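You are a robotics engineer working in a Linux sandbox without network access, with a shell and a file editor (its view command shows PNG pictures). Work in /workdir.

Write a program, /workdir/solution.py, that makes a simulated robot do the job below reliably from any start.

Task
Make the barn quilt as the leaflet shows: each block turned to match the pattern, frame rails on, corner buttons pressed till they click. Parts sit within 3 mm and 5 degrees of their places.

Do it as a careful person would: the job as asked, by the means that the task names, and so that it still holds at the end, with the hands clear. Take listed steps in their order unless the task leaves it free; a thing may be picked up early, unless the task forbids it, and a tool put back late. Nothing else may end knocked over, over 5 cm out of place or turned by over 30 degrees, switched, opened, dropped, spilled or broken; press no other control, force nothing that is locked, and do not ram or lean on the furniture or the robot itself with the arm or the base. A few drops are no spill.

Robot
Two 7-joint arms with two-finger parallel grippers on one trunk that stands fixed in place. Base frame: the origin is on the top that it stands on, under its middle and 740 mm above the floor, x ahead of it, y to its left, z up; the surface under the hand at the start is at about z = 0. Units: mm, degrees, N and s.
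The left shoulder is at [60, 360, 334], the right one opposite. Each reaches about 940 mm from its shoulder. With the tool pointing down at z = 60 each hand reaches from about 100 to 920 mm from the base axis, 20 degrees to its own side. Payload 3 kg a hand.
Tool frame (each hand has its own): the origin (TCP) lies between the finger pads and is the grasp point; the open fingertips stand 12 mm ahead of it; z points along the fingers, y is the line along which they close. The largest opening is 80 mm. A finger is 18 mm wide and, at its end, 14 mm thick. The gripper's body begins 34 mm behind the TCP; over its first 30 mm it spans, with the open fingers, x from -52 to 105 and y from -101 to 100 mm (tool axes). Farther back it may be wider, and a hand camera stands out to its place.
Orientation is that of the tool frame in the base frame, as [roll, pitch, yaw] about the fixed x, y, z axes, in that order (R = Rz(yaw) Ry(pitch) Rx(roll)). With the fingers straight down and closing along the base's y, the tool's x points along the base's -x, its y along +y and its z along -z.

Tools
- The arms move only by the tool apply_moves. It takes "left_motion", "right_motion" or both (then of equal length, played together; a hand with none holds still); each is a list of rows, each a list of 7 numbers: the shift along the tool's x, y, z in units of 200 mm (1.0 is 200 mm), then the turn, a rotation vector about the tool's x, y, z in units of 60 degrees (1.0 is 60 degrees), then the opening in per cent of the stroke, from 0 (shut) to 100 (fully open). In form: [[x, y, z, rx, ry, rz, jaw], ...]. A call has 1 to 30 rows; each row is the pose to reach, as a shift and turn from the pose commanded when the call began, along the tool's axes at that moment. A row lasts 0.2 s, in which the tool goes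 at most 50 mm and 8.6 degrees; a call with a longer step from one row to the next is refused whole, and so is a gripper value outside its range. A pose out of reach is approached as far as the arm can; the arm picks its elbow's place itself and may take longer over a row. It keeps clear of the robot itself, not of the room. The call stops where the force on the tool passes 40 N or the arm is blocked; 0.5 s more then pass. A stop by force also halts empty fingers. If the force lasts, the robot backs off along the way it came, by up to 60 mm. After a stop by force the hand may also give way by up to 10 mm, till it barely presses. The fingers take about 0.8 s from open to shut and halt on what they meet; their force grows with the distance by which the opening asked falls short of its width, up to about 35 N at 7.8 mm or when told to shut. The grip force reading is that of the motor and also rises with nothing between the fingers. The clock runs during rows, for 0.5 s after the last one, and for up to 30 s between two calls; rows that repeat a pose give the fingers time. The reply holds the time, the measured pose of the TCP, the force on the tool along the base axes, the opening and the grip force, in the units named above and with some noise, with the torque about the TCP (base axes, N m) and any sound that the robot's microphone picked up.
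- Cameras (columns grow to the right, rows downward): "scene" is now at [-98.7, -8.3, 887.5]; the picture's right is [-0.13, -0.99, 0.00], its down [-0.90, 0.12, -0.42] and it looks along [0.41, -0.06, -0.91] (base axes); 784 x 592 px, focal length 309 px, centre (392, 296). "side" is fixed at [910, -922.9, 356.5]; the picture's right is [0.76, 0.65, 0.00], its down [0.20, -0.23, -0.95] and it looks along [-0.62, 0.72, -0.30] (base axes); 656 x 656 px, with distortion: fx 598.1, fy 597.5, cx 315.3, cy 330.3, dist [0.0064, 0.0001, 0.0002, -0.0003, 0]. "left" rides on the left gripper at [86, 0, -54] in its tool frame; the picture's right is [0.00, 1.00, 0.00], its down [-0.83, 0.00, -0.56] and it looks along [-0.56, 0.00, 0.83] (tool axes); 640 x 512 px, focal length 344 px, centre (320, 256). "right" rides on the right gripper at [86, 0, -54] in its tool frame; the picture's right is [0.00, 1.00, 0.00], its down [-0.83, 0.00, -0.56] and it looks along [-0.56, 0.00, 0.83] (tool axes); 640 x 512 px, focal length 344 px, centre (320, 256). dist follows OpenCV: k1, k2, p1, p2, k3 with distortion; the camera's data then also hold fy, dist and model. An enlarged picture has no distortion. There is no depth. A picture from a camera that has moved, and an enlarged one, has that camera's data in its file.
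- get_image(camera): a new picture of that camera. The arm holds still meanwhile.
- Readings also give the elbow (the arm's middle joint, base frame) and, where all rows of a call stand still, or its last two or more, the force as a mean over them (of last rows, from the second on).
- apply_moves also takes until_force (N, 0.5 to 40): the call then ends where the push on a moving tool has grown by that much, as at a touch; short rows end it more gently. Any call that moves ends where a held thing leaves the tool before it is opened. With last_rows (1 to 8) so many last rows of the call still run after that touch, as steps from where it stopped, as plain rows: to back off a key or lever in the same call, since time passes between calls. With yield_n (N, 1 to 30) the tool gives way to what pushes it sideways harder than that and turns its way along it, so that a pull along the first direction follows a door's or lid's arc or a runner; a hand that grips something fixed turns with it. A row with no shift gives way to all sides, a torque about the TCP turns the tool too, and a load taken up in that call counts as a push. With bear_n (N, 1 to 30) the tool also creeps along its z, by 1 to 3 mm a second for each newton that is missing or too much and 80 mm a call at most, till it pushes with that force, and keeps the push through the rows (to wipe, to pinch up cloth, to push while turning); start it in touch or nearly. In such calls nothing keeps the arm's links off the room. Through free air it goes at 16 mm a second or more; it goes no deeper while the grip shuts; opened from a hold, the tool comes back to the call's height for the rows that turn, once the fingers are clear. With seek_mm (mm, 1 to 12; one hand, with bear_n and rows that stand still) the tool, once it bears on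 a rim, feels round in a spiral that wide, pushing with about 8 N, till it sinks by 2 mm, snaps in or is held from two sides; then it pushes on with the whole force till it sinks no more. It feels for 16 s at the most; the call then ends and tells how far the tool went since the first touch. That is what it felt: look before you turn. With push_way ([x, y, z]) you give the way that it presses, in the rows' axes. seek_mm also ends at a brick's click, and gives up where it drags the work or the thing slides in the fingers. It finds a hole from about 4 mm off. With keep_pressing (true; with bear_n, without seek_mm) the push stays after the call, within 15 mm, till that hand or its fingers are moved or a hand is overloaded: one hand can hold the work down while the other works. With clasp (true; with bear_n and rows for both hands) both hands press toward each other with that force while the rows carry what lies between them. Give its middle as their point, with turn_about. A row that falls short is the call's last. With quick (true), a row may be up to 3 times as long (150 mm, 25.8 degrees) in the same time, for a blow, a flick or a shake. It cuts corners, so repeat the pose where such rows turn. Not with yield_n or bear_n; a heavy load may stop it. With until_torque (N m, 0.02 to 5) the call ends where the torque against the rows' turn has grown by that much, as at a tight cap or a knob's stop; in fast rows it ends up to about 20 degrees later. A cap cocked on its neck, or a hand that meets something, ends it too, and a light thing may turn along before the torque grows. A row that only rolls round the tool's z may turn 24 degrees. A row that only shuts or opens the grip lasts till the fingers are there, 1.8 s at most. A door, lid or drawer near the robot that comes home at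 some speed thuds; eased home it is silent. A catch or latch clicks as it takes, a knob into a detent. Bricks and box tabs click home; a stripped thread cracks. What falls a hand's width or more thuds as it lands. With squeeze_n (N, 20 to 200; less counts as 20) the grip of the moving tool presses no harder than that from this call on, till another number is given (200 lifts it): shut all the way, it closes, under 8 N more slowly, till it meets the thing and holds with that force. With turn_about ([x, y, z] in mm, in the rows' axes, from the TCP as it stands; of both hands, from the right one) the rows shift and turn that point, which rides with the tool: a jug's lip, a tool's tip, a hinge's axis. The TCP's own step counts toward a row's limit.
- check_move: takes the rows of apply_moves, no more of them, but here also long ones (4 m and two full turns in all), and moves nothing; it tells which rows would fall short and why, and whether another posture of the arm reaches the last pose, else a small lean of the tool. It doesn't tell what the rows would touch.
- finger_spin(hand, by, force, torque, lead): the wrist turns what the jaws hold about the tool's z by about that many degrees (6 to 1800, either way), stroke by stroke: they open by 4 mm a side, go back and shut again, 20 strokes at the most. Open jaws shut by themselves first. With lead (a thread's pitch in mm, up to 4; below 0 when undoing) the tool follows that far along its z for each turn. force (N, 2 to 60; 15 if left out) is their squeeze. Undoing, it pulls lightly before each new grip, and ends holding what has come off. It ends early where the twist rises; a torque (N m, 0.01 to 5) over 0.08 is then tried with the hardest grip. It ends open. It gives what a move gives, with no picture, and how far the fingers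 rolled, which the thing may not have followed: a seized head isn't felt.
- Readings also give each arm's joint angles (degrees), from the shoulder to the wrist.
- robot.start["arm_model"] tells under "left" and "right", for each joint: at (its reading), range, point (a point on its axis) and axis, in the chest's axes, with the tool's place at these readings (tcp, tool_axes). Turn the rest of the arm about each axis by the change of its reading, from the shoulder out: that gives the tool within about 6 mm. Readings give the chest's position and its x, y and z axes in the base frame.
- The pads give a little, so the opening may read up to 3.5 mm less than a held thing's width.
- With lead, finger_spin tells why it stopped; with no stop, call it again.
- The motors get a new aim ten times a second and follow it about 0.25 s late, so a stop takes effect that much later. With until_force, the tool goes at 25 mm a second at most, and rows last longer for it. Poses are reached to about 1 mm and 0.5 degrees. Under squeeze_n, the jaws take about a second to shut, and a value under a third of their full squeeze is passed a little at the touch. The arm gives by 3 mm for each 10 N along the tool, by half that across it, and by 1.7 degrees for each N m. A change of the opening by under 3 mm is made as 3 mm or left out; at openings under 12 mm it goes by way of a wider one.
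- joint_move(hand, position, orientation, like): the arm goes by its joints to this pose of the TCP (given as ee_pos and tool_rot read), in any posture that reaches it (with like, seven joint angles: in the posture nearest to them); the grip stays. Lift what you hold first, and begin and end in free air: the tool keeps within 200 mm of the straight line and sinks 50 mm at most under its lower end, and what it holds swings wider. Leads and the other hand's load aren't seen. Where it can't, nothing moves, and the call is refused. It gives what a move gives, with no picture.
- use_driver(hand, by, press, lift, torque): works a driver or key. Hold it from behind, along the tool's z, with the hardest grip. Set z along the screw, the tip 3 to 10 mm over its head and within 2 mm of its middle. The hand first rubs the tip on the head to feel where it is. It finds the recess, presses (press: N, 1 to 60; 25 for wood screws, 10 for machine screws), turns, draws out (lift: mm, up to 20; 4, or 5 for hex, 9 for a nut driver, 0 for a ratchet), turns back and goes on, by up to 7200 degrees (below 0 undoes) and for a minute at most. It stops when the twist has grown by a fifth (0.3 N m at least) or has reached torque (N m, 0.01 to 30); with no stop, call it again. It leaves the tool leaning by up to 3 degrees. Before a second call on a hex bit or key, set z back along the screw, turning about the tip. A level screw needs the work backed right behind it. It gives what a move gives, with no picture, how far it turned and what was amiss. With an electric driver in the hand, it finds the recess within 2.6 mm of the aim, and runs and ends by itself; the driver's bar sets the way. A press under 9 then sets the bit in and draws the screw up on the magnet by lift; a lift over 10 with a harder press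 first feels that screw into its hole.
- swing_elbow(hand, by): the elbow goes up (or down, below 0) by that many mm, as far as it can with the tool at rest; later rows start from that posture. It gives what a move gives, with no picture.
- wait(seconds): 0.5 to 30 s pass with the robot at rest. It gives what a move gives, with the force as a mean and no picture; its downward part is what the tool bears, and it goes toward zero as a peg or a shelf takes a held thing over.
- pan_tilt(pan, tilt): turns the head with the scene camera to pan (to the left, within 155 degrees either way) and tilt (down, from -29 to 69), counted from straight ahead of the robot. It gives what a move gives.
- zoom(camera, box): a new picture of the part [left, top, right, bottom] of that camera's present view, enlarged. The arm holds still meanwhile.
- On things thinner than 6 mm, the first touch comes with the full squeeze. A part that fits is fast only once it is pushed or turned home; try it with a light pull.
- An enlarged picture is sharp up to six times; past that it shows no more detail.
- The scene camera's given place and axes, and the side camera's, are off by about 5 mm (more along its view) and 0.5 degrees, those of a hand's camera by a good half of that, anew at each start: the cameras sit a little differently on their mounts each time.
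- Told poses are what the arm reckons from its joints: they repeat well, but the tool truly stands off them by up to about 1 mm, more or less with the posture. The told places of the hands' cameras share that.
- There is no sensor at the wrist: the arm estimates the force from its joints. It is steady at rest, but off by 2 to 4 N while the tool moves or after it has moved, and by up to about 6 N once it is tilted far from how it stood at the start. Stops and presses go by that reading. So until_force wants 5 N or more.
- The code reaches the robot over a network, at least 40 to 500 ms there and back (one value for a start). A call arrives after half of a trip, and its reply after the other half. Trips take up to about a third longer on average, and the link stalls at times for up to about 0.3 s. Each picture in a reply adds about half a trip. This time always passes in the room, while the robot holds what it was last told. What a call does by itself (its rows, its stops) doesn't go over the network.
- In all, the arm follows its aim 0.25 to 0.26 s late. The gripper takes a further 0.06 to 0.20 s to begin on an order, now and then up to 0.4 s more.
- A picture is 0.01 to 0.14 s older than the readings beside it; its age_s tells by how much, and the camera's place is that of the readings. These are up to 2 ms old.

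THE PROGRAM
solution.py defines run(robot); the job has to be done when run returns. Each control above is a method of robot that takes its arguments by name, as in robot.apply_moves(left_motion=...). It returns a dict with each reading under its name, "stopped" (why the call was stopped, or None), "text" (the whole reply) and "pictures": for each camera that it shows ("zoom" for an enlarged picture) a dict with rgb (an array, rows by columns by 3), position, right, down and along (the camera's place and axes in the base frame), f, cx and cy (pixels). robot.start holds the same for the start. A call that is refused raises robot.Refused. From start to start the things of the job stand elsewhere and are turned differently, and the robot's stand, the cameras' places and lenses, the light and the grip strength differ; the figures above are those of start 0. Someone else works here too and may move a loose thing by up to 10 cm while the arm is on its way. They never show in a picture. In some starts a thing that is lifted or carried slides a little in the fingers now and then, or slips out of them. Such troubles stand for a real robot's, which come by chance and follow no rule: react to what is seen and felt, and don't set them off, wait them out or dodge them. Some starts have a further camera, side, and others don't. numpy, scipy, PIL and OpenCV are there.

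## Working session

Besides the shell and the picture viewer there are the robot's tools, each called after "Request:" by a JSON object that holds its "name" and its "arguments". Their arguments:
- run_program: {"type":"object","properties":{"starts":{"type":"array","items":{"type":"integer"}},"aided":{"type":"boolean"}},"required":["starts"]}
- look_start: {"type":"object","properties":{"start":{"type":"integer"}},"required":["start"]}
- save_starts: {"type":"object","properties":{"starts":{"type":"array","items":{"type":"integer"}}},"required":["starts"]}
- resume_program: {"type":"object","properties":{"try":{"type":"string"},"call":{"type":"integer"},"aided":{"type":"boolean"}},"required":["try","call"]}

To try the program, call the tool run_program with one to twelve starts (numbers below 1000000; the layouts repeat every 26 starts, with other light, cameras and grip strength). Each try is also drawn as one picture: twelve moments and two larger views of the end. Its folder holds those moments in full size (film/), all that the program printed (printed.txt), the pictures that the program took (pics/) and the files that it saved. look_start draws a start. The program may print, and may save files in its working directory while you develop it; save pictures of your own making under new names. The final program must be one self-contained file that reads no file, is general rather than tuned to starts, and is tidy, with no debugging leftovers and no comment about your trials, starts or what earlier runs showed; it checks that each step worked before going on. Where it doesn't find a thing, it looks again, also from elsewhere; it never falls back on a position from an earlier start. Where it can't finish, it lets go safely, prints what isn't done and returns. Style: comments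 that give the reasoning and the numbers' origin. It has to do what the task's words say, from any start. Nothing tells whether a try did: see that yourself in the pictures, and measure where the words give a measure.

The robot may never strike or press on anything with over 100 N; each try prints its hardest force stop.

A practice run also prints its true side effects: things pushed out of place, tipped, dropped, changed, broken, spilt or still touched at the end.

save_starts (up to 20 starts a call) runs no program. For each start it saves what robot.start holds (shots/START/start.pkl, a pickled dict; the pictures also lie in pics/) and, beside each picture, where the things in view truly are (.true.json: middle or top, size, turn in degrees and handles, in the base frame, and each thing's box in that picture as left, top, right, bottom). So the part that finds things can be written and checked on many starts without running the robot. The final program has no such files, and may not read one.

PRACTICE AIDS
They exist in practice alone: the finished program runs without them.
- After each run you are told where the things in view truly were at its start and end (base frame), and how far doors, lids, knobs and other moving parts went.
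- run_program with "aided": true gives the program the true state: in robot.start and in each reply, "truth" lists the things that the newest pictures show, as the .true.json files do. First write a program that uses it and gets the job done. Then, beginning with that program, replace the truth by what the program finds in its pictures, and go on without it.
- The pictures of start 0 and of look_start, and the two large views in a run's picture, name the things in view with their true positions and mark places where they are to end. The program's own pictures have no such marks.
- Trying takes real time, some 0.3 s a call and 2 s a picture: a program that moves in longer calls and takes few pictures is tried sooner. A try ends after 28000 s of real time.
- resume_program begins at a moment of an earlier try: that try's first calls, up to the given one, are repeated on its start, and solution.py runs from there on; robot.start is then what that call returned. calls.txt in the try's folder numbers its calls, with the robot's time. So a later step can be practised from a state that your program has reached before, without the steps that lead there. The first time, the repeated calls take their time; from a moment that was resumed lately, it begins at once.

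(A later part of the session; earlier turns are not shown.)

```bash
cd /workdir; bash dev/build.sh final; cp solution.py dev/final_v3.py; cp -r src dev/src_v8; diff dev/final_v2.py solution.py; md5sum solution.py; grep -nE "DEBUG|truth|open\(|pickle" solution.py; awk 'length>140' solution.py | wc -l
```

```text
2483 solution.py
658c658,660
<             self.visible = max(visible.sum(), found.sum())
---
>             # find_edges needs 4 px of either class, so the edges of a thinner sliver don't count as missed.
>             broad = (sketch.read(pixels - 4.5 * normals) == inner) & (sketch.read(pixels + 4.5 * normals) == outer)
>             self.visible = (found | visible & broad[keep]).sum()
1677c1679,1680
<         the board is kept if they agree with it, since a hand camera measures it better."""
---
>         the board is kept if they agree with it, since a hand camera measures it better.  So is a
>         part whose colours they don't gainsay: the head alone may miss it or take it for clutter."""
1685c1688,1690
<         self.parts, room.clutter = self.strays(), room.clutter[:0]
---
>         room.clutter = room.clutter[:0]
>         self.parts = self.strays() + [Part(part.kind, part.T, np.inf) for part in self.parts if not part.astray() and not any(
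>             colour_share(view, part.kind, part.T, part.kind.top_colours) < 0.7 for view in views[1:])]
1994a2000,2001
>         if self.map.blind_spot(self.map.board.T[:3, 3]) is None:      # a part may have been moved into one since
>             self.map.surface[:] = UNSEEN
2413c2420
<             self.map.stale, self.map.room.leaflet_margin = True, max(self.map.room.leaflet_margin - 5, 5)
---
>             self.map.room.leaflet_margin = max(self.map.room.leaflet_margin - 5, 5)
2415a2423,2425
>             for lacking in filter(self.map.lacks, STEPS):      # a part that isn't known may pass for clutter
>                 self.search(lacking)
>             self.map.stale = True
63c28d2e2b56e7e62c30cf5ed9da10fd  solution.py
0
```

Request:
{"name": "run_program", "arguments": {"starts": [131]}}

```text
start 131: the program ran to its end; ended at 816 s after 508 calls; force stops 0; side effects: none; picture: runs/029_start131/film.png
truly, at the start (base frame, mm): quilt backing board middle [367.0, -204.0, 14.0], turned -39.0 degrees; yellow block middle [158.0, -43.0, 10.0], turned -42.0 degrees; blue striped block middle [147.0, -183.0, 10.0], turned 83.0 degrees; blue striped block middle [119.0, 42.0, 10.0], turned -47.0 degrees; blue striped block middle [211.0, 21.0, 10.0], turned 131.0 degrees; blue striped block middle [30.0, -187.0, 10.0], turned -134.0 degrees; red triangle block middle [168.0, 98.0, 10.0], turned 141.0 degrees; red triangle block middle [79.0, -96.0, 10.0], turned -63.0 degrees; red triangle block middle [212.0, -132.0, 10.0], turned -147.0 degrees; red triangle block middle [260.0, -49.0, 10.0], turned 28.0 degrees; green frame rail middle [379.0, -422.0, 10.0], turned 62.0 degrees; green frame rail middle [486.0, -407.0, 10.0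], turned 46.0 degrees; green frame rail middle [488.0, -470.0, 10.0], turned 50.0 degrees; green frame rail middle [556.0, -545.0, 10.0], turned 35.0 degrees; white corner button middle [491.0, -285.0, 16.0], turned -34.0 degrees; white corner button middle [600.0, -252.0, 16.0], turned -36.0 degrees
truly, at the end (base frame, mm): quilt backing board middle [367.0, -204.0, 14.0], turned -39.0 degrees; yellow block middle [367.0, -204.0, 22.0], turned -129.0 degrees; blue striped block middle [406.0, -235.0, 22.0], turned 51.0 degrees; blue striped block middle [336.0, -243.0, 22.0], turned -39.0 degrees; blue striped block middle [399.0, -165.0, 22.0], turned 141.0 degrees; blue striped block middle [329.0, -173.0, 22.0], turned -129.0 degrees; red triangle block middle [438.0, -197.0, 22.0], turned 141.0 degrees; red triangle block middle [297.0, -211.0, 22.0], turned -39.0 degrees; red triangle block middle [375.0, -274.0, 22.0], turned 51.0 degrees; red triangle block middle [360.0, -134.0, 22.0], turned -129.0 degrees; green frame rail middle [435.0, -259.0, 22.0], turned 51.0 degrees; green frame rail middle [312.0, -272.0, 22.0], turned -39.0 degrees; green frame rail middle [299.0, -149.0, 22.0], turned 51.0 degrees; green frame rail middle [423.0, -136.0, 22.0], turned 141.0 degrees; white corner button middle [490.0, -191.0, 28.0], turned -13.0 degrees; white corner button middle [354.0, -81.0, 28.0], turned -16.0 degrees
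82 s: a yellow block is in place
122 s: a blue striped block is in place
167 s: a blue striped block is in place
213 s: a blue striped block is in place
249 s: the right hand has set a blue striped block aside
295 s: a blue striped block is in place
339 s: a red triangle block is in place
384 s: a red triangle block is in place
428 s: a red triangle block is in place
468 s: a red triangle block is in place
509 s: a frame rail is in place
553 s: a frame rail is in place
595 s: a frame rail is in place
633 s: a frame rail is in place
673 s: a corner button is in place
717 s: a corner button is in place
758 s: a corner button is in place
808 s: a corner button is in place
815 s: the quilt is finished
```

Request:
{"name": "run_program", "arguments": {"starts": [140,141,142,143,144,145,146,147,148,149,150,151]}}

```text
start 140: the program ran to its end; ended at 937 s after 702 calls; force stops 0; side effects: none; picture: runs/030_start140/film.png
truly, at the start (base frame, mm): quilt backing board middle [240.0, -201.0, 14.0], turned -79.0 degrees; yellow block middle [293.0, 57.0, 10.0], turned -85.0 degrees; blue striped block middle [203.0, -26.0, 10.0], turned -15.0 degrees; blue striped block middle [288.0, 134.0, 10.0], turned -88.0 degrees; blue striped block middle [401.0, 60.0, 10.0], turned 100.0 degrees; blue striped block middle [203.0, 156.0, 10.0], turned -170.0 degrees; red triangle block middle [481.0, 148.0, 10.0], turned 55.0 degrees; red triangle block middle [140.0, 63.0, 10.0], turned -110.0 degrees; red triangle block middle [290.0, -31.0, 10.0], turned 161.0 degrees; red triangle block middle [409.0, -111.0, 10.0], turned -29.0 degrees; green frame rail middle [264.0, -374.0, 10.0], turned 0.0 degrees; green frame rail middle [190.0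, -426.0, 10.0], turned 10.0 degrees; green frame rail middle [239.0, -496.0, 10.0], turned 3.0 degrees; green frame rail middle [221.0, -583.0, 10.0], turned -21.0 degrees; white corner button middle [302.0, -431.0, 16.0], turned -56.0 degrees; white corner button middle [421.0, -362.0, 16.0], turned -65.0 degrees
truly, at the end (base frame, mm): quilt backing board middle [314.0, -140.0, 14.0], turned -66.0 degrees; yellow block middle [314.0, -140.0, 22.0], turned -66.0 degrees; blue striped block middle [294.0, -95.0, 22.0], turned -156.0 degrees; blue striped block middle [334.0, -186.0, 22.0], turned 24.0 degrees; blue striped block middle [360.0, -121.0, 22.0], turned 114.0 degrees; blue striped block middle [269.0, -161.0, 22.0], turned -66.0 degrees; red triangle block middle [289.0, -206.0, 22.0], turned 24.0 degrees; red triangle block middle [248.0, -115.0, 22.0], turned -66.0 degrees; red triangle block middle [340.0, -75.0, 22.0], turned -156.0 degrees; red triangle block middle [380.0, -166.0, 22.0], turned 114.0 degrees; green frame rail middle [394.0, -105.0, 22.0], turned 114.0 degrees; green frame rail middle [234.0, -176.0, 22.0], turned -66.0 degrees; green frame rail middle [279.0, -60.0, 22.0], turned 24.0 degrees; green frame rail middle [350.0, -220.0, 22.0], turned 24.0 degrees; white corner button middle [269.0, -256.0, 28.0], turned -44.0 degrees; white corner button middle [430.0, -185.0, 28.0], turned -71.0 degrees
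37 s: the thing is not where it was
62 s: the right hand has set a red triangle block aside
88 s: the right hand has set a red triangle block aside
110 s: the board is slid into easy reach
142 s: a yellow block is in place
177 s: a blue striped block is in place
210 s: a blue striped block is in place
246 s: a blue striped block is in place
284 s: a blue striped block is in place
300 s: a part has slipped out of the fingers
338 s: the right hand has set a red triangle block aside
370 s: a red triangle block is in place
407 s: a red triangle block is in place
444 s: a red triangle block is in place
486 s: a red triangle block is in place
526 s: a frame rail is in place
563 s: a frame rail is in place
599 s: a frame rail is in place
612 s: a part has slipped out of the fingers
643 s: the right arm does not stand as planned
664 s: the fingers don't hold what they should
702 s: the fingers don't hold what they should
780 s: a frame rail is in place
819 s: a corner button is in place
858 s: a corner button is in place
899 s: a corner button is in place
932 s: a corner button is in place
937 s: the quilt is finished

start 141: the program ran to its end; ended at 811 s after 596 calls; force stops 0; side effects: none; picture: runs/030_start141/film.png
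truly, at the start (base frame, mm): quilt backing board middle [260.0, -252.0, 14.0], turned -79.0 degrees; yellow block middle [317.0, 21.0, 10.0], turned -89.0 degrees; blue striped block middle [144.0, -79.0, 10.0], turned 12.0 degrees; blue striped block middle [287.0, 111.0, 10.0], turned -100.0 degrees; blue striped block middle [408.0, 14.0, 10.0], turned 105.0 degrees; blue striped block middle [91.0, 57.0, 10.0], turned -169.0 degrees; red triangle block middle [395.0, 94.0, 10.0], turned 69.0 degrees; red triangle block middle [169.0, 2.0, 10.0], turned -82.0 degrees; red triangle block middle [277.0, -86.0, 10.0], turned -173.0 degrees; red triangle block middle [367.0, -84.0, 10.0], turned 4.0 degrees; green frame rail middle [212.0, -423.0, 10.0], turned -13.0 degrees; green frame rail middle [172.0, -483.0, 10.0], turned -1.0 degrees; green frame rail middle [229.0, -546.0, 10.0], turned -5.0 degrees; green frame rail middle [219.0, -645.0, 10.0], turned 19.0 degrees; white corner button middle [441.0, -310.0, 16.0], turned -100.0 degrees; white corner button middle [437.0, -435.0, 16.0], turned -73.0 degrees
truly, at the end (base frame, mm): quilt backing board middle [334.0, -162.0, 14.0], turned -67.0 degrees; yellow block middle [334.0, -162.0, 22.0], turned -67.0 degrees; blue striped block middle [354.0, -208.0, 22.0], turned 23.0 degrees; blue striped block middle [315.0, -116.0, 22.0], turned -157.0 degrees; blue striped block middle [380.0, -142.0, 22.0], turned 113.0 degrees; blue striped block middle [289.0, -181.0, 22.0], turned -67.0 degrees; red triangle block middle [400.0, -188.0, 22.0], turned 113.0 degrees; red triangle block middle [360.0, -96.0, 22.0], turned -157.0 degrees; red triangle block middle [308.0, -227.0, 22.0], turned 23.0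 degrees; red triangle block middle [269.0, -136.0, 22.0], turned -66.0 degrees; green frame rail middle [415.0, -127.0, 22.0], turned 113.0 degrees; green frame rail middle [254.0, -196.0, 22.0], turned 113.0 degrees; green frame rail middle [369.0, -242.0, 22.0], turned 23.0 degrees; green frame rail middle [300.0, -81.0, 22.0], turned -157.0 degrees; white corner button middle [449.0, -207.0, 28.0], turned -108.0 degrees; white corner button middle [380.0, -47.0, 28.0], turned -21.0 degrees
59 s: a part has slipped out of the fingers
105 s: the right hand has set a red triangle block aside
127 s: the board is slid into easy reach
161 s: a yellow block is in place
194 s: a blue striped block is in place
227 s: a blue striped block is in place
260 s: a blue striped block is in place
296 s: a blue striped block is in place
331 s: a red triangle block is in place
376 s: a red triangle block is in place
413 s: a red triangle block is in place
451 s: a red triangle block is in place
518 s: a frame rail is in place
555 s: a frame rail is in place
594 s: a frame rail is in place
618 s: the right hand has set a frame rail aside
659 s: a frame rail is in place
694 s: a corner button is in place
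734 s: a corner button is in place
770 s: a corner button is in place
806 s: a corner button is in place
811 s: the quilt is finished

start 142: the program ran to its end; ended at 862 s after 575 calls; force stops 0; side effects: none; picture: runs/030_start142/film.png
truly, at the start (base frame, mm): quilt backing board middle [311.0, -252.0, 14.0], turned -27.0 degrees; yellow block middle [175.0, -43.0, 10.0], turned -33.0 degrees; blue striped block middle [142.0, -178.0, 10.0], turned 35.0 degrees; blue striped block middle [112.0, 20.0, 10.0], turned -63.0 degrees; blue striped block middle [347.0, 57.0, 10.0], turned 106.0 degrees; blue striped block middle [24.0, -160.0, 10.0], turned -96.0 degrees; red triangle block middle [161.0, 109.0, 10.0], turned 158.0 degrees; red triangle block middle [117.0, -96.0, 10.0], turned -53.0 degrees; red triangle block middle [227.0, -94.0, 10.0], turned -141.0 degrees; red triangle block middle [262.0, -17.0, 10.0], turned 68.0 degrees; green frame rail middle [443.0, -355.0, 10.0], turned 50.0 degrees; green frame rail middle [444.0, -447.0, 10.0], turned 52.0 degrees; green frame rail middle [513.0, -474.0, 10.0], turned 37.0 degrees; green frame rail middle [602.0, -499.0, 10.0], turned 70.0 degrees; white corner button middle [522.0, -341.0, 16.0], turned -41.0 degrees; white corner button middle [528.0, -215.0, 16.0], turned -48.0 degrees
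truly, at the end (base frame, mm): quilt backing board middle [357.0, -193.0, 14.0], turned -27.0 degrees; yellow block middle [357.0, -194.0, 22.0], turned -117.0 degrees; blue striped block middle [401.0, -216.0, 22.0], turned 63.0 degrees; blue striped block middle [334.0, -238.0, 22.0], turned -27.0 degrees; blue striped block middle [379.0, -149.0, 22.0], turned 153.0 degrees; blue striped block middle [312.0, -170.0, 22.0], turned -117.0 degrees; red triangle block middle [335.0, -126.0, 22.0], turned -117.0 degrees; red triangle block middle [289.0, -215.0, 22.0], turned -27.0 degrees; red triangle block middle [378.0, -261.0, 22.0], turned 63.0 degrees; red triangle block middle [424.0, -172.0, 22.0], turned 152.0 degrees; green frame rail middle [434.0, -233.0, 22.0], turned 63.0 degrees; green frame rail middle [397.0, -115.0, 22.0], turned 153.0 degrees; green frame rail middle [279.0, -153.0, 22.0], turned 63.0 degrees; green frame rail middle [316.0, -271.0, 22.0], turned -27.0 degrees; white corner button middle [319.0, -75.0, 28.0], turned -8.0 degrees; white corner button middle [474.0, -156.0, 28.0], turned -45.0 degrees
59 s: the board is slid into easy reach
99 s: a yellow block is in place
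114 s: a part has slipped out of the fingers
182 s: a blue striped block is in place
222 s: a blue striped block is in place
262 s: a blue striped block is in place
304 s: the right hand has set a blue striped block aside
352 s: a blue striped block is in place
394 s: a red triangle block is in place
438 s: a red triangle block is in place
484 s: a red triangle block is in place
523 s: a red triangle block is in place
558 s: a frame rail is in place
599 s: a frame rail is in place
640 s: a frame rail is in place
681 s: a frame rail is in place
716 s: a corner button is in place
758 s: a corner button is in place
767 s: the thing is not where it was
807 s: a corner button is in place
853 s: a corner button is in place
862 s: the quilt is finished

start 143: the program ran to its end; ended at 843 s after 580 calls; force stops 1, the hardest at 40 N; side effects: none; picture: runs/030_start143/film.png
truly, at the start (base frame, mm): quilt backing board middle [303.0, -254.0, 14.0], turned -48.0 degrees; yellow block middle [194.0, -32.0, 10.0], turned -45.0 degrees; blue striped block middle [137.0, -177.0, 10.0], turned 58.0 degrees; blue striped block middle [106.0, 29.0, 10.0], turned -66.0 degrees; blue striped block middle [240.0, 20.0, 10.0], turned 127.0 degrees; blue striped block middle [-4.0, -123.0, 10.0], turned -139.0 degrees; red triangle block middle [208.0, 100.0, 10.0], turned 155.0 degrees; red triangle block middle [74.0, -88.0, 10.0], turned -39.0 degrees; red triangle block middle [234.0, -94.0, 10.0], turned -126.0 degrees; red triangle block middle [360.0, -32.0, 10.0], turned 7.0 degrees; green frame rail middle [433.0, -353.0, 10.0], turned 30.0 degrees; green frame rail middle [434.0, -449.0, 10.0], turned 46.0 degrees; green frame rail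 middle [540.0, -443.0, 10.0], turned 50.0 degrees; green frame rail middle [490.0, -560.0, 10.0], turned 45.0 degrees; white corner button middle [447.0, -190.0, 16.0], turned -52.0 degrees; white corner button middle [576.0, -270.0, 16.0], turned -20.0 degrees
truly, at the end (base frame, mm): quilt backing board middle [362.0, -225.0, 14.0], turned -49.0 degrees; yellow block middle [362.0, -225.0, 22.0], turned -49.0 degrees; blue striped block middle [395.0, -263.0, 22.0], turned 41.0 degrees; blue striped block middle [324.0, -258.0, 22.0], turned -49.0 degrees; blue striped block middle [399.0, -192.0, 22.0], turned 131.0 degrees; blue striped block middle [329.0, -187.0, 22.0], turned -139.0 degrees; red triangle block middle [432.0, -230.0, 22.0], turned 131.0 degrees; red triangle block middle [357.0, -295.0, 22.0], turned 41.0 degrees; red triangle block middle [291.0, -220.0, 22.0], turned -49.0 degrees; red triangle block middle [366.0, -154.0, 22.0], turned -139.0 degrees; green frame rail middle [420.0, -291.0, 22.0], turned 41.0 degrees; green frame rail middle [428.0, -167.0, 22.0], turned 131.0 degrees; green frame rail middle [296.0, -283.0, 22.0], turned -49.0 degrees; green frame rail middle [304.0, -159.0, 22.0], turned 41.0 degrees; white corner button middle [370.0, -102.0, 28.0], turned -9.0 degrees; white corner button middle [485.0, -233.0, 28.0], turned -8.0 degrees
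61 s: the right hand has set a corner button aside
84 s: the board is slid into easy reach
121 s: a yellow block is in place
157 s: a blue striped block is in place
194 s: a blue striped block is in place
243 s: a blue striped block is in place
268 s: the right hand has set a blue striped block aside
310 s: a blue striped block is in place
348 s: a red triangle block is in place
387 s: a red triangle block is in place
425 s: a red triangle block is in place
453 s: the right hand has set a red triangle block aside
496 s: a red triangle block is in place
529 s: a frame rail is in place
566 s: a frame rail is in place
606 s: a frame rail is in place
618 s: the fingers met something on the way down
675 s: a frame rail is in place
713 s: a corner button is in place
754 s: a corner button is in place
793 s: a corner button is in place
836 s: a corner button is in place
842 s: the quilt is finished

start 144: the program ran to its end; ended at 869 s after 544 calls; force stops 1, the hardest at 40 N; side effects: none; picture: runs/030_start144/film.png
truly, at the start (base frame, mm): quilt backing board middle [365.0, -203.0, 14.0], turned -51.0 degrees; yellow block middle [178.0, -32.0, 10.0], turned -26.0 degrees; blue striped block middle [202.0, -288.0, 10.0], turned 18.0 degrees; blue striped block middle [83.0, 51.0, 10.0], turned -69.0 degrees; blue striped block middle [246.0, 49.0, 10.0], turned 128.0 degrees; blue striped block middle [-25.0, -114.0, 10.0], turned -121.0 degrees; red triangle block middle [158.0, 108.0, 10.0], turned 150.0 degrees; red triangle block middle [133.0, -135.0, 10.0], turned -44.0 degrees; red triangle block middle [250.0, -96.0, 10.0], turned -127.0 degrees; red triangle block middle [286.0, -30.0, 10.0], turned 43.0 degrees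; green frame rail middle [460.0, -358.0, 10.0], turned 44.0 degrees; green frame rail middle [494.0, -408.0, 10.0], turned 39.0 degrees; green frame rail middle [483.0, -497.0, 10.0], turned 38.0 degrees; green frame rail middle [566.0, -501.0, 10.0], turned 43.0 degrees; white corner button middle [548.0, -241.0, 16.0], turned -24.0 degrees; white corner button middle [638.0, -246.0, 16.0], turned -20.0 degrees
truly, at the end (base frame, mm): quilt backing board middle [366.0, -202.0, 14.0], turned -51.0 degrees; yellow block middle [366.0, -202.0, 22.0], turned -51.0 degrees; blue striped block middle [397.0, -241.0, 22.0], turned 39.0 degrees; blue striped block middle [327.0, -234.0, 22.0], turned -51.0 degrees; blue striped block middle [405.0, -171.0, 22.0], turned 129.0 degrees; blue striped block middle [334.0, -163.0, 22.0], turned -141.0 degrees; red triangle block middle [359.0, -273.0, 22.0], turned 39.0 degrees; red triangle block middle [295.0, -195.0, 22.0], turned -51.0 degrees; red triangle block middle [373.0, -132.0, 22.0], turned -141.0 degrees; red triangle block middle [436.0, -210.0, 22.0], turned 129.0 degrees; green frame rail middle [421.0, -270.0, 22.0], turned 39.0 degrees; green frame rail middle [311.0, -135.0, 22.0], turned 39.0 degrees; green frame rail middle [434.0, -147.0, 22.0], turned 129.0 degrees; green frame rail middle [298.0, -258.0, 22.0], turned -51.0 degrees; white corner button middle [489.0, -215.0, 28.0], turned -47.0 degrees; white corner button middle [243.0, -190.0, 28.0], turned 71.0 degrees
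76 s: a yellow block is in place
114 s: a blue striped block is in place
160 s: a blue striped block is in place
188 s: the right hand has set a blue striped block aside
228 s: a blue striped block is in place
320 s: the right hand has set a blue striped block aside
368 s: a blue striped block is in place
406 s: a red triangle block is in place
445 s: a red triangle block is in place
492 s: a red triangle block is in place
530 s: a red triangle block is in place
566 s: a frame rail is in place
607 s: a frame rail is in place
648 s: a frame rail is in place
690 s: a frame rail is in place
730 s: a corner button is in place
768 s: a corner button is in place
810 s: a corner button is in place
862 s: a corner button is in place
868 s: the quilt is finished

start 145: the program ran to its end; ended at 931 s after 630 calls; force stops 0; side effects: none; picture: runs/030_start145/film.png
truly, at the start (base frame, mm): quilt backing board middle [283.0, -251.0, 14.0], turned -111.0 degrees; yellow block middle [249.0, -10.0, 10.0], turned -80.0 degrees; blue striped block middle [95.0, -192.0, 10.0], turned 34.0 degrees; blue striped block middle [251.0, 99.0, 10.0], turned -113.0 degrees; blue striped block middle [381.0, -11.0, 10.0], turned 86.0 degrees; blue striped block middle [122.0, 87.0, 10.0], turned 168.0 degrees; red triangle block middle [336.0, 99.0, 10.0], turned 74.0 degrees; red triangle block middle [149.0, -58.0, 10.0], turned -76.0 degrees; red triangle block middle [248.0, -80.0, 10.0], turned 175.0 degrees; red triangle block middle [333.0, -80.0, 10.0], turned -2.0 degrees; green frame rail middle [198.0, -435.0, 10.0], turned 2.0 degrees; green frame rail middle [203.0, -480.0, 10.0], turned -1.0 degrees; green frame rail middle [151.0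, -555.0, 10.0], turned -2.0 degrees; green frame rail middle [180.0, -606.0, 10.0], turned -1.0 degrees; white corner button middle [398.0, -428.0, 16.0], turned -114.0 degrees; white corner button middle [345.0, -480.0, 16.0], turned -116.0 degrees
truly, at the end (base frame, mm): quilt backing board middle [297.0, -132.0, 14.0], turned -112.0 degrees; yellow block middle [297.0, -132.0, 22.0], turned -112.0 degrees; blue striped block middle [279.0, -178.0, 22.0], turned -22.0 degrees; blue striped block middle [316.0, -85.0, 22.0], turned 158.0 degrees; blue striped block middle [343.0, -150.0, 22.0], turned 68.0 degrees; blue striped block middle [251.0, -113.0, 22.0], turned -112.0 degrees; red triangle block middle [362.0, -104.0, 22.0], turned 158.0 degrees; red triangle block middle [232.0, -160.0, 22.0], turned -22.0 degrees; red triangle block middle [325.0, -196.0, 22.0], turned 68.0 degrees; red triangle block middle [269.0, -67.0, 22.0], turned -112.0 degrees; green frame rail middle [379.0, -164.0, 22.0], turned -112.0 degrees; green frame rail middle [265.0, -213.0, 22.0], turned -22.0 degrees; green frame rail middle [216.0, -99.0, 22.0], turned 68.0 degrees; green frame rail middle [330.0, -50.0, 22.0], turned -22.0 degrees; white corner button middle [184.0, -181.0, 28.0], turned 75.0 degrees; white corner button middle [346.0, -245.0, 28.0], turned -109.0 degrees
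45 s: the thing is not where it was
72 s: the right hand has set a red triangle block aside
102 s: the right hand has set a red triangle block aside
128 s: the board is slid into easy reach
167 s: a yellow block is in place
204 s: a blue striped block is in place
239 s: a blue striped block is in place
279 s: a blue striped block is in place
305 s: the right hand has set a blue striped block aside
344 s: a blue striped block is in place
382 s: a red triangle block is in place
417 s: a red triangle block is in place
459 s: a red triangle block is in place
496 s: a red triangle block is in place
575 s: a frame rail is in place
617 s: a frame rail is in place
655 s: a frame rail is in place
670 s: the right arm does not stand as planned
704 s: the right hand has set a frame rail aside
750 s: a frame rail is in place
794 s: a corner button is in place
840 s: a corner button is in place
877 s: a corner button is in place
923 s: a corner button is in place
930 s: the quilt is finished

start 146: the program ran to its end; ended at 834 s after 558 calls; force stops 0; side effects: none; picture: runs/030_start146/film.png
truly, at the start (base frame, mm): quilt backing board middle [377.0, -220.0, 14.0], turned -35.0 degrees; yellow block middle [171.0, -39.0, 10.0], turned -31.0 degrees; blue striped block middle [174.0, -241.0, 10.0], turned 50.0 degrees; blue striped block middle [87.0, 64.0, 10.0], turned -30.0 degrees; blue striped block middle [284.0, 80.0, 10.0], turned 124.0 degrees; blue striped block middle [45.0, -198.0, 10.0], turned -162.0 degrees; red triangle block middle [217.0, 148.0, 10.0], turned 149.0 degrees; red triangle block middle [66.0, -77.0, 10.0], turned -62.0 degrees; red triangle block middle [199.0, -155.0, 10.0], turned -143.0 degrees; red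 triangle block middle [248.0, -76.0, 10.0], turned 26.0 degrees; green frame rail middle [454.0, -363.0, 10.0], turned 53.0 degrees; green frame rail middle [493.0, -401.0, 10.0], turned 48.0 degrees; green frame rail middle [523.0, -457.0, 10.0], turned 35.0 degrees; green frame rail middle [559.0, -529.0, 10.0], turned 64.0 degrees; white corner button middle [535.0, -293.0, 16.0], turned -27.0 degrees; white corner button middle [589.0, -262.0, 16.0], turned -14.0 degrees
truly, at the end (base frame, mm): quilt backing board middle [382.0, -220.0, 14.0], turned -35.0 degrees; yellow block middle [383.0, -220.0, 22.0], turned -35.0 degrees; blue striped block middle [423.0, -249.0, 22.0], turned 55.0 degrees; blue striped block middle [354.0, -261.0, 22.0], turned -35.0 degrees; blue striped block middle [411.0, -180.0, 22.0], turned 145.0 degrees; blue striped block middle [341.0, -192.0, 22.0], turned -125.0 degrees; red triangle block middle [452.0, -208.0, 22.0], turned 145.0 degrees; red triangle block middle [313.0, -233.0, 22.0], turned -35.0 degrees; red triangle block middle [395.0, -290.0, 22.0], turned 55.0 degrees; red triangle block middle [370.0, -151.0, 22.0], turned -125.0 degrees; green frame rail middle [454.0, -271.0, 22.0], turned 55.0 degrees; green frame rail middle [433.0, -149.0, 22.0], turned 145.0 degrees; green frame rail middle [311.0, -170.0, 22.0], turned 55.0 degrees; green frame rail middle [332.0, -292.0, 22.0], turned 145.0 degrees; white corner button middle [504.0, -199.0, 28.0], turned -3.0 degrees; white corner button middle [404.0, -342.0, 28.0], turned -19.0 degrees
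74 s: a yellow block is in place
114 s: a blue striped block is in place
148 s: the right hand has set a blue striped block aside
190 s: a blue striped block is in place
232 s: the right hand has set a blue striped block aside
292 s: a blue striped block is in place
317 s: the right hand has set a blue striped block aside
358 s: a blue striped block is in place
396 s: a red triangle block is in place
436 s: a red triangle block is in place
477 s: a red triangle block is in place
515 s: a red triangle block is in place
555 s: a frame rail is in place
596 s: a frame rail is in place
636 s: a frame rail is in place
675 s: a frame rail is in place
710 s: a corner button is in place
745 s: a corner button is in place
785 s: a corner button is in place
827 s: a corner button is in place
833 s: the quilt is finished

start 147: the program ran to its end; ended at 793 s after 548 calls; force stops 0; side effects: none; picture: runs/030_start147/film.png
truly, at the start (base frame, mm): quilt backing board middle [241.0, -108.0, 14.0], turned -71.0 degrees; yellow block middle [301.0, 143.0, 10.0], turned -75.0 degrees; blue striped block middle [173.0, 79.0, 10.0], turned 27.0 degrees; blue striped block middle [287.0, 279.0, 10.0], turned -105.0 degrees; blue striped block middle [472.0, 145.0, 10.0], turned 85.0 degrees; blue striped block middle [137.0, 253.0, 10.0], turned 176.0 degrees; red triangle block middle [489.0, 246.0, 10.0], turned 79.0 degrees; red triangle block middle [175.0, 178.0, 10.0], turned -72.0 degrees; red triangle block middle [287.0, 66.0, 10.0], turned 172.0 degrees; red triangle block middle [384.0, 93.0, 10.0], turned 28.0 degrees; green frame rail middle [256.0, -269.0, 10.0], turned 2.0 degrees; green frame rail middle [208.0, -328.0, 10.0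], turned 0.0 degrees; green frame rail middle [268.0, -397.0, 10.0], turned -7.0 degrees; green frame rail middle [217.0, -489.0, 10.0], turned -16.0 degrees; white corner button middle [392.0, -269.0, 16.0], turned -119.0 degrees; white corner button middle [342.0, -320.0, 16.0], turned -98.0 degrees
truly, at the end (base frame, mm): quilt backing board middle [271.0, -93.0, 14.0], turned -71.0 degrees; yellow block middle [271.0, -93.0, 22.0], turned -71.0 degrees; blue striped block middle [318.0, -77.0, 22.0], turned 109.0 degrees; blue striped block middle [255.0, -46.0, 22.0], turned -161.0 degrees; blue striped block middle [287.0, -140.0, 22.0], turned 19.0 degrees; blue striped block middle [224.0, -109.0, 22.0], turned -71.0 degrees; red triangle block middle [240.0, -156.0, 22.0], turned 19.0 degrees; red triangle block middle [208.0, -62.0, 22.0], turned -71.0 degrees; red triangle block middle [302.0, -30.0, 22.0], turned -161.0 degrees; red triangle block middle [334.0, -124.0, 22.0], turned 109.0 degrees; green frame rail middle [243.0, -10.0, 22.0], turned 19.0 degrees; green frame rail middle [188.0, -121.0, 22.0], turned 109.0 degrees; green frame rail middle [299.0, -176.0, 22.0], turned 19.0 degrees; green frame rail middle [354.0, -64.0, 22.0], turned 109.0 degrees; white corner button middle [382.0, -147.0, 28.0], turned -103.0 degrees; white corner button middle [160.0, -38.0, 28.0], turned -80.0 degrees
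54 s: the board is slid into easy reach
90 s: a yellow block is in place
130 s: a blue striped block is in place
138 s: the thing is not where it was
175 s: a blue striped block is in place
218 s: a blue striped block is in place
243 s: the right hand has set a blue striped block aside
288 s: a blue striped block is in place
325 s: a red triangle block is in place
362 s: a red triangle block is in place
400 s: a red triangle block is in place
442 s: a red triangle block is in place
481 s: a frame rail is in place
517 s: a frame rail is in place
558 s: a frame rail is in place
590 s: the right hand has set a frame rail aside
627 s: a frame rail is in place
664 s: a corner button is in place
705 s: a corner button is in place
742 s: a corner button is in place
786 s: a corner button is in place
792 s: the quilt is finished

start 148: the program ran to its end; ended at 870 s after 597 calls; force stops 1, the hardest at 40 N; side effects: none; picture: runs/030_start148/film.png
truly, at the start (base frame, mm): quilt backing board middle [274.0, -87.0, 14.0], turned -92.0 degrees; yellow block middle [311.0, 145.0, 10.0], turned -83.0 degrees; blue striped block middle [122.0, 16.0, 10.0], turned -5.0 degrees; blue striped block middle [305.0, 239.0, 10.0], turned -104.0 degrees; blue striped block middle [450.0, 164.0, 10.0], turned 117.0 degrees; blue striped block middle [83.0, 238.0, 10.0], turned 147.0 degrees; red triangle block middle [442.0, 261.0, 10.0], turned 125.0 degrees; red triangle block middle [224.0, 176.0, 10.0], turned -124.0 degrees; red triangle block middle [200.0, 76.0, 10.0], turned 165.0 degrees; red triangle block middle [387.0, 82.0, 10.0], turned 15.0 degrees; green frame rail middle [177.0, -262.0, 10.0], turned 23.0 degrees; green frame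 rail middle [254.0, -335.0, 10.0], turned -4.0 degrees; green frame rail middle [232.0, -395.0, 10.0], turned -6.0 degrees; green frame rail middle [222.0, -474.0, 10.0], turned 14.0 degrees; white corner button middle [316.0, -258.0, 16.0], turned -123.0 degrees; white corner button middle [405.0, -230.0, 16.0], turned -71.0 degrees
truly, at the end (base frame, mm): quilt backing board middle [274.0, -87.0, 14.0], turned -92.0 degrees; yellow block middle [274.0, -87.0, 22.0], turned -92.0 degrees; blue striped block middle [272.0, -137.0, 22.0], turned -2.0 degrees; blue striped block middle [324.0, -89.0, 22.0], turned 88.0 degrees; blue striped block middle [275.0, -37.0, 22.0], turned 178.0 degrees; blue striped block middle [224.0, -86.0, 22.0], turned -92.0 degrees; red triangle block middle [222.0, -136.0, 22.0], turned -2.0 degrees; red triangle block middle [322.0, -139.0, 22.0], turned 88.0 degrees; red triangle block middle [325.0, -39.0, 22.0], turned 178.0 degrees; red triangle block middle [225.0, -36.0, 22.0], turned -92.0 degrees; green frame rail middle [186.0, -85.0, 22.0], turned 88.0 degrees; green frame rail middle [271.0, -175.0, 22.0], turned -2.0 degrees; green frame rail middle [277.0, 0.0, 22.0], turned -2.0 degrees; green frame rail middle [361.0, -90.0, 22.0], turned 88.0 degrees; white corner button middle [189.0, 3.0, 28.0], turned -124.0 degrees; white corner button middle [358.0, -178.0, 28.0], turned -47.0 degrees
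68 s: a yellow block is in place
106 s: a blue striped block is in place
145 s: a blue striped block is in place
189 s: the blue striped block does not sit in its place
220 s: a blue striped block is in place
249 s: no blue striped block can be reached
295 s: the right hand has set a blue striped block aside
336 s: a blue striped block is in place
373 s: a red triangle block is in place
408 s: a red triangle block is in place
451 s: a red triangle block is in place
500 s: a red triangle block is in place
544 s: a frame rail is in place
584 s: a frame rail is in place
627 s: a frame rail is in place
657 s: the right hand has set a frame rail aside
701 s: a frame rail is in place
736 s: a corner button is in place
777 s: a corner button is in place
814 s: a corner button is in place
862 s: a corner button is in place
869 s: the quilt is finished

start 149: the program ran to its end; ended at 845 s after 570 calls; force stops 0; side effects: none; picture: runs/030_start149/film.png
truly, at the start (base frame, mm): quilt backing board middle [302.0, -254.0, 14.0], turned -48.0 degrees; yellow block middle [183.0, -31.0, 10.0], turned -31.0 degrees; blue striped block middle [144.0, -180.0, 10.0], turned 79.0 degrees; blue striped block middle [86.0, 41.0, 10.0], turned -34.0 degrees; blue striped block middle [227.0, 38.0, 10.0], turned 141.0 degrees; blue striped block middle [-31.0, -129.0, 10.0], turned -118.0 degrees; red triangle block middle [189.0, 132.0, 10.0], turned 123.0 degrees; red triangle block middle [56.0, -101.0, 10.0], turned -40.0 degrees; red triangle block middle [226.0, -102.0, 10.0], turned -146.0 degrees; red triangle block middle [410.0, -52.0, 10.0], turned 40.0 degrees; green frame rail middle [412.0, -351.0, 10.0], turned 54.0 degrees;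 green frame rail middle [481.0, -425.0, 10.0], turned 42.0 degrees; green frame rail middle [486.0, -488.0, 10.0], turned 47.0 degrees; green frame rail middle [586.0, -516.0, 10.0], turned 72.0 degrees; white corner button middle [557.0, -265.0, 16.0], turned -21.0 degrees; white corner button middle [499.0, -280.0, 16.0], turned -14.0 degrees
truly, at the end (base frame, mm): quilt backing board middle [358.0, -205.0, 14.0], turned -48.0 degrees; yellow block middle [358.0, -205.0, 22.0], turned -48.0 degrees; blue striped block middle [392.0, -242.0, 22.0], turned 42.0 degrees; blue striped block middle [321.0, -238.0, 22.0], turned -48.0 degrees; blue striped block middle [396.0, -171.0, 22.0], turned 132.0 degrees; blue striped block middle [325.0, -167.0, 22.0], turned -138.0 degrees; red triangle block middle [429.0, -209.0, 22.0], turned 132.0 degrees; red triangle block middle [288.0, -201.0, 22.0], turned -48.0 degrees; red triangle block middle [354.0, -276.0, 22.0], turned 42.0 degrees; red triangle block middle [363.0, -134.0, 22.0], turned -138.0 degrees; green frame rail middle [417.0, -270.0, 22.0], turned 42.0 degrees; green frame rail middle [293.0, -263.0, 22.0], turned -48.0 degrees; green frame rail middle [300.0, -139.0, 22.0], turned 42.0 degrees; green frame rail middle [424.0, -146.0, 22.0], turned 132.0 degrees; white corner button middle [365.0, -81.0, 28.0], turned 23.0 degrees; white corner button middle [482.0, -212.0, 28.0], turned -5.0 degrees
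53 s: the board is slid into easy reach
87 s: a yellow block is in place
122 s: a blue striped block is in place
134 s: the thing is not where it was
172 s: a blue striped block is in place
172 s: there is no way for the right arm
265 s: the right hand has set a blue striped block aside
304 s: a blue striped block is in place
330 s: the right hand has set a blue striped block aside
367 s: a blue striped block is in place
427 s: a red triangle block is in place
466 s: a red triangle block is in place
507 s: a red triangle block is in place
546 s: a red triangle block is in place
579 s: a frame rail is in place
617 s: a frame rail is in place
656 s: a frame rail is in place
692 s: a frame rail is in place
727 s: a corner button is in place
760 s: a corner button is in place
798 s: a corner button is in place
838 s: a corner button is in place
844 s: the quilt is finished

start 150: the program ran to its end; ended at 734 s after 498 calls; force stops 0; side effects: none; picture: runs/030_start150/film.png
truly, at the start (base frame, mm): quilt backing board middle [379.0, -204.0, 14.0], turned -41.0 degrees; yellow block middle [171.0, -45.0, 10.0], turned -15.0 degrees; blue striped block middle [184.0, -252.0, 10.0], turned 69.0 degrees; blue striped block middle [106.0, 50.0, 10.0], turned -39.0 degrees; blue striped block middle [334.0, 32.0, 10.0], turned 128.0 degrees; blue striped block middle [41.0, -164.0, 10.0], turned -104.0 degrees; red triangle block middle [232.0, 114.0, 10.0], turned 107.0 degrees; red triangle block middle [86.0, -86.0, 10.0], turned -29.0 degrees; red triangle block middle [232.0, -112.0, 10.0], turned -120.0 degrees; red triangle block middle [277.0, -57.0, 10.0], turned 46.0 degrees; green frame rail middle [424.0, -378.0, 10.0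], turned 49.0 degrees; green frame rail middle [469.0, -411.0, 10.0], turned 44.0 degrees; green frame rail middle [445.0, -519.0, 10.0], turned 41.0 degrees; green frame rail middle [594.0, -519.0, 10.0], turned 46.0 degrees; white corner button middle [569.0, -213.0, 16.0], turned -57.0 degrees; white corner button middle [516.0, -305.0, 16.0], turned -32.0 degrees
truly, at the end (base frame, mm): quilt backing board middle [381.0, -206.0, 14.0], turned -40.0 degrees; yellow block middle [381.0, -206.0, 22.0], turned -40.0 degrees; blue striped block middle [419.0, -238.0, 22.0], turned 50.0 degrees; blue striped block middle [348.0, -244.0, 22.0], turned -40.0 degrees; blue striped block middle [413.0, -168.0, 22.0], turned 140.0 degrees; blue striped block middle [342.0, -174.0, 22.0], turned -130.0 degrees; red triangle block middle [451.0, -200.0, 22.0], turned 140.0 degrees; red triangle block middle [387.0, -276.0, 22.0], turned 50.0 degrees; red triangle block middle [310.0, -212.0, 22.0], turned -40.0 degrees; red triangle block middle [375.0, -136.0, 22.0], turned -130.0 degrees; green frame rail middle [448.0, -262.0, 22.0], turned 50.0 degrees; green frame rail middle [437.0, -139.0, 22.0], turned 140.0 degrees; green frame rail middle [314.0, -150.0, 22.0], turned 50.0 degrees; green frame rail middle [324.0, -273.0, 22.0], turned -40.0 degrees; white corner button middle [370.0, -83.0, 28.0], turned -37.0 degrees; white corner button middle [504.0, -195.0, 28.0], turned -12.0 degrees
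75 s: a yellow block is in place
112 s: a blue striped block is in place
154 s: a blue striped block is in place
193 s: a blue striped block is in place
236 s: a blue striped block is in place
278 s: a red triangle block is in place
318 s: a red triangle block is in place
357 s: a red triangle block is in place
404 s: a red triangle block is in place
441 s: a frame rail is in place
480 s: a frame rail is in place
526 s: a frame rail is in place
566 s: a frame rail is in place
601 s: a corner button is in place
637 s: a corner button is in place
675 s: a corner button is in place
727 s: a corner button is in place
733 s: the quilt is finished

start 151: the program ran to its end; ended at 869 s after 634 calls; force stops 1, the hardest at 40 N; side effects: none; picture: runs/030_start151/film.png
truly, at the start (base frame, mm): quilt backing board middle [247.0, -268.0, 14.0], turned -100.0 degrees; yellow block middle [240.0, -7.0, 10.0], turned -81.0 degrees; blue striped block middle [57.0, -109.0, 10.0], turned -5.0 degrees; blue striped block middle [237.0, 118.0, 10.0], turned -84.0 degrees; blue striped block middle [351.0, 10.0, 10.0], turned 71.0 degrees; blue striped block middle [150.0, 118.0, 10.0], turned 176.0 degrees; red triangle block middle [327.0, 130.0, 10.0], turned 84.0 degrees; red triangle block middle [91.0, -27.0, 10.0], turned -79.0 degrees; red triangle block middle [263.0, -79.0, 10.0], turned 171.0 degrees; red triangle block middle [367.0, -102.0, 10.0], turned 2.0 degrees; green frame rail middle [208.0, -427.0, 10.0], turned 9.0 degrees; green frame rail middle [208.0, -481.0, 10.0], turned 1.0 degrees; green frame rail middle [216.0, -534.0, 10.0], turned 3.0 degrees; green frame rail middle [263.0, -649.0, 10.0], turned -1.0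 degrees; white corner button middle [318.0, -420.0, 16.0], turned -84.0 degrees; white corner button middle [387.0, -462.0, 16.0], turned -72.0 degrees
truly, at the end (base frame, mm): quilt backing board middle [265.0, -88.0, 14.0], turned -112.0 degrees; yellow block middle [264.0, -88.0, 22.0], turned -113.0 degrees; blue striped block middle [245.0, -134.0, 22.0], turned -22.0 degrees; blue striped block middle [311.0, -107.0, 22.0], turned 68.0 degrees; blue striped block middle [284.0, -42.0, 22.0], turned 158.0 degrees; blue striped block middle [218.0, -69.0, 22.0], turned -112.0 degrees; red triangle block middle [330.0, -61.0, 22.0], turned 158.0 degrees; red triangle block middle [199.0, -115.0, 22.0], turned -23.0 degrees; red triangle block middle [237.0, -23.0, 22.0], turned -112.0 degrees; red triangle block middle [292.0, -153.0, 22.0], turned 68.0 degrees; green frame rail middle [231.0, -169.0, 22.0], turned -22.0 degrees; green frame rail middle [184.0, -55.0, 22.0], turned 68.0 degrees; green frame rail middle [298.0, -7.0, 22.0], turned -22.0 degrees; green frame rail middle [345.0, -121.0, 22.0], turned 68.0 degrees; white corner button middle [150.0, -136.0, 28.0], turned -47.0 degrees; white corner button middle [379.0, -40.0, 28.0], turned -4.0 degrees
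57 s: the right hand has set a yellow block aside
84 s: the right hand has set a blue striped block aside
117 s: the right hand has set a red triangle block aside
147 s: the right hand has set a red triangle block aside
172 s: the board is slid into easy reach
204 s: a yellow block is in place
239 s: a blue striped block is in place
277 s: a blue striped block is in place
312 s: a blue striped block is in place
351 s: a blue striped block is in place
384 s: a red triangle block is in place
420 s: a red triangle block is in place
465 s: a red triangle block is in place
501 s: a red triangle block is in place
556 s: a frame rail is in place
605 s: a frame rail is in place
653 s: a frame rail is in place
700 s: a frame rail is in place
743 s: a corner button is in place
788 s: a corner button is in place
827 s: a corner button is in place
863 s: a corner button is in place
868 s: the quilt is finished
```

```bash
cd /workdir; cat > dev/t_verify.py <<'E'
import numpy as np, cv2, glob, json
# true end poses as reported: board, yellow, 4 blue, 4 red, 4 rails, 2 buttons (x y yaw); all heights read 22 / 28
D={140:"314 -140 -66;314 -140 -66;294 -95 -156;334 -186 24;360 -121 114;269 -161 -66;289 -206 24;248 -115 -66;340 -75 -156;380 -166 114;394 -105 114;234 -176 -66;279 -60 24;350 -220 24;269 -256 0;430 -185 0",
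141:"334 -162 -67;334 -162 -67;354 -208 23;315 -116 -157;380 -142 113;289 -181 -67;400 -188 113;360 -96 -157;308 -227 23;269 -136 -66;415 -127 113;254 -196 113;369 -242 23;300 -81 -157;449 -207 0;380 -47 0",
142:"357 -193 -27;357 -194 -117;401 -216 63;334 -238 -27;379 -149 153;312 -170 -117;335 -126 -117;289 -215 -27;378 -261 63;424 -172 152;434 -233 63;397 -115 153;279 -153 63;316 -271 -27;319 -75 0;474 -156 0",
143:"362 -225 -49;362 -225 -49;395 -263 41;324 -258 -49;399 -192 131;329 -187 -139;432 -230 131;357 -295 41;291 -220 -49;366 -154 -139;420 -291 41;428 -167 131;296 -283 -49;304 -159 41;370 -102 0;485 -233 0",
144:"366 -202 -51;366 -202 -51;397 -241 39;327 -234 -51;405 -171 129;334 -163 -141;359 -273 39;295 -195 -51;373 -132 -141;436 -210 129;421 -270 39;311 -135 39;434 -147 129;298 -258 -51;489 -215 0;243 -190 0",
145:"297 -132 -112;297 -132 -112;279 -178 -22;316 -85 158;343 -150 68;251 -113 -112;362 -104 158;232 -160 -22;325 -196 68;269 -67 -112;379 -164 -112;265 -213 -22;216 -99 68;330 -50 -22;184 -181 0;346 -245 0",
146:"382 -220 -35;383 -220 -35;423 -249 55;354 -261 -35;411 -180 145;341 -192 -125;452 -208 145;313 -233 -35;395 -290 55;370 -151 -125;454 -271 55;433 -149 145;311 -170 55;332 -292 145;504 -199 0;404 -342 0",
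147:"271 -93 -71;271 -93 -71;318 -77 109;255 -46 -161;287 -140 19;224 -109 -71;240 -156 19;208 -62 -71;302 -30 -161;334 -124 109;243 -10 19;188 -121 109;299 -176 19;354 -64 109;382 -147 0;160 -38 0",
148:"274 -87 -92;274 -87 -92;272 -137 -2;324 -89 88;275 -37 178;224 -86 -92;222 -136 -2;322 -139 88;325 -39 178;225 -36 -92;186 -85 88;271 -175 -2;277 0 -2;361 -90 88;189 3 0;358 -178 0",
149:"358 -205 -48;358 -205 -48;392 -242 42;321 -238 -48;396 -171 132;325 -167 -138;429 -209 132;288 -201 -48;354 -276 42;363 -134 -138;417 -270 42;293 -263 -48;300 -139 42;424 -146 132;365 -81 0;482 -212 0",
150:"381 -206 -40;381 -206 -40;419 -238 50;348 -244 -40;413 -168 140;342 -174 -130;451 -200 140;387 -276 50;310 -212 -40;375 -136 -130;448 -262 50;437 -139 140;314 -150 50;324 -273 -40;370 -83 0;504 -195 0",
151:"265 -88 -112;264 -88 -113;245 -134 -22;311 -107 68;284 -42 158;218 -69 -112;330 -61 158;199 -115 -23;237 -23 -112;292 -153 68;231 -169 -22;184 -55 68;298 -7 -22;345 -121 68;150 -136 0;379 -40 0"}
K=[((0,0),0,90)]+[((50,0),90,360)]*4+[((50,50),180,360)]*4+[((87.5,0),90,180)]*4+[((87.5,87.5),0,0)]*2
R=lambda a:np.array([[np.cos(a),-np.sin(a)],[np.sin(a),np.cos(a)]])
ims=[]
for s,t in D.items():
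    P=np.array([x.split() for x in t.split(';')],float);b=P[0];e=[];used=set()
    for p,(o,y,per) in zip(P[1:],K):
        d,q=min((np.linalg.norm(b[:2]+R(np.radians(b[2]+90*q))@o-p[:2]),q) for q in range(4));used.add((o,q))
        e.append((d,abs((p[2]-b[2]-90*q-y+per/2)%per-per/2) if per else 0))
    print(s,'worst mm, deg',np.max(e,0).round(1),'distinct places',len(used))
    f=sorted(glob.glob(f'runs/030_start{s}/pics/*_zoom.png'))[-1];im=cv2.resize(cv2.imread(f)[:,96:688],(320,320),interpolation=cv2.INTER_AREA);cv2.putText(im,str(s),(4,18),0,.6,(0,255,255),2);ims.append(im)
cv2.imwrite('dev/a.png',np.vstack([np.hstack(ims[k:k+4]) for k in (0,4,8)]))
E
python dev/t_verify.py; md5sum solution.py dev/final_v3.py runs/030_start151/solution.py
```

```text
140 worst mm, deg [1.4 0. ] distinct places 15
141 worst mm, deg [1.4 1. ] distinct places 15
142 worst mm, deg [1.4 1. ] distinct places 15
143 worst mm, deg [1. 0.] distinct places 15
144 worst mm, deg [1. 0.] distinct places 15
145 worst mm, deg [1.2 0. ] distinct places 15
146 worst mm, deg [1.1 0. ] distinct places 15
147 worst mm, deg [0.8 0. ] distinct places 15
148 worst mm, deg [1.2 0. ] distinct places 15
149 worst mm, deg [1.4 0. ] distinct places 15
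150 worst mm, deg [0.9 0. ] distinct places 15
151 worst mm, deg [1.3 1. ] distinct places 15
63c28d2e2b56e7e62c30cf5ed9da10fd  solution.py
63c28d2e2b56e7e62c30cf5ed9da10fd  dev/final_v3.py
63c28d2e2b56e7e62c30cf5ed9da10fd  runs/030_start151/solution.py
```

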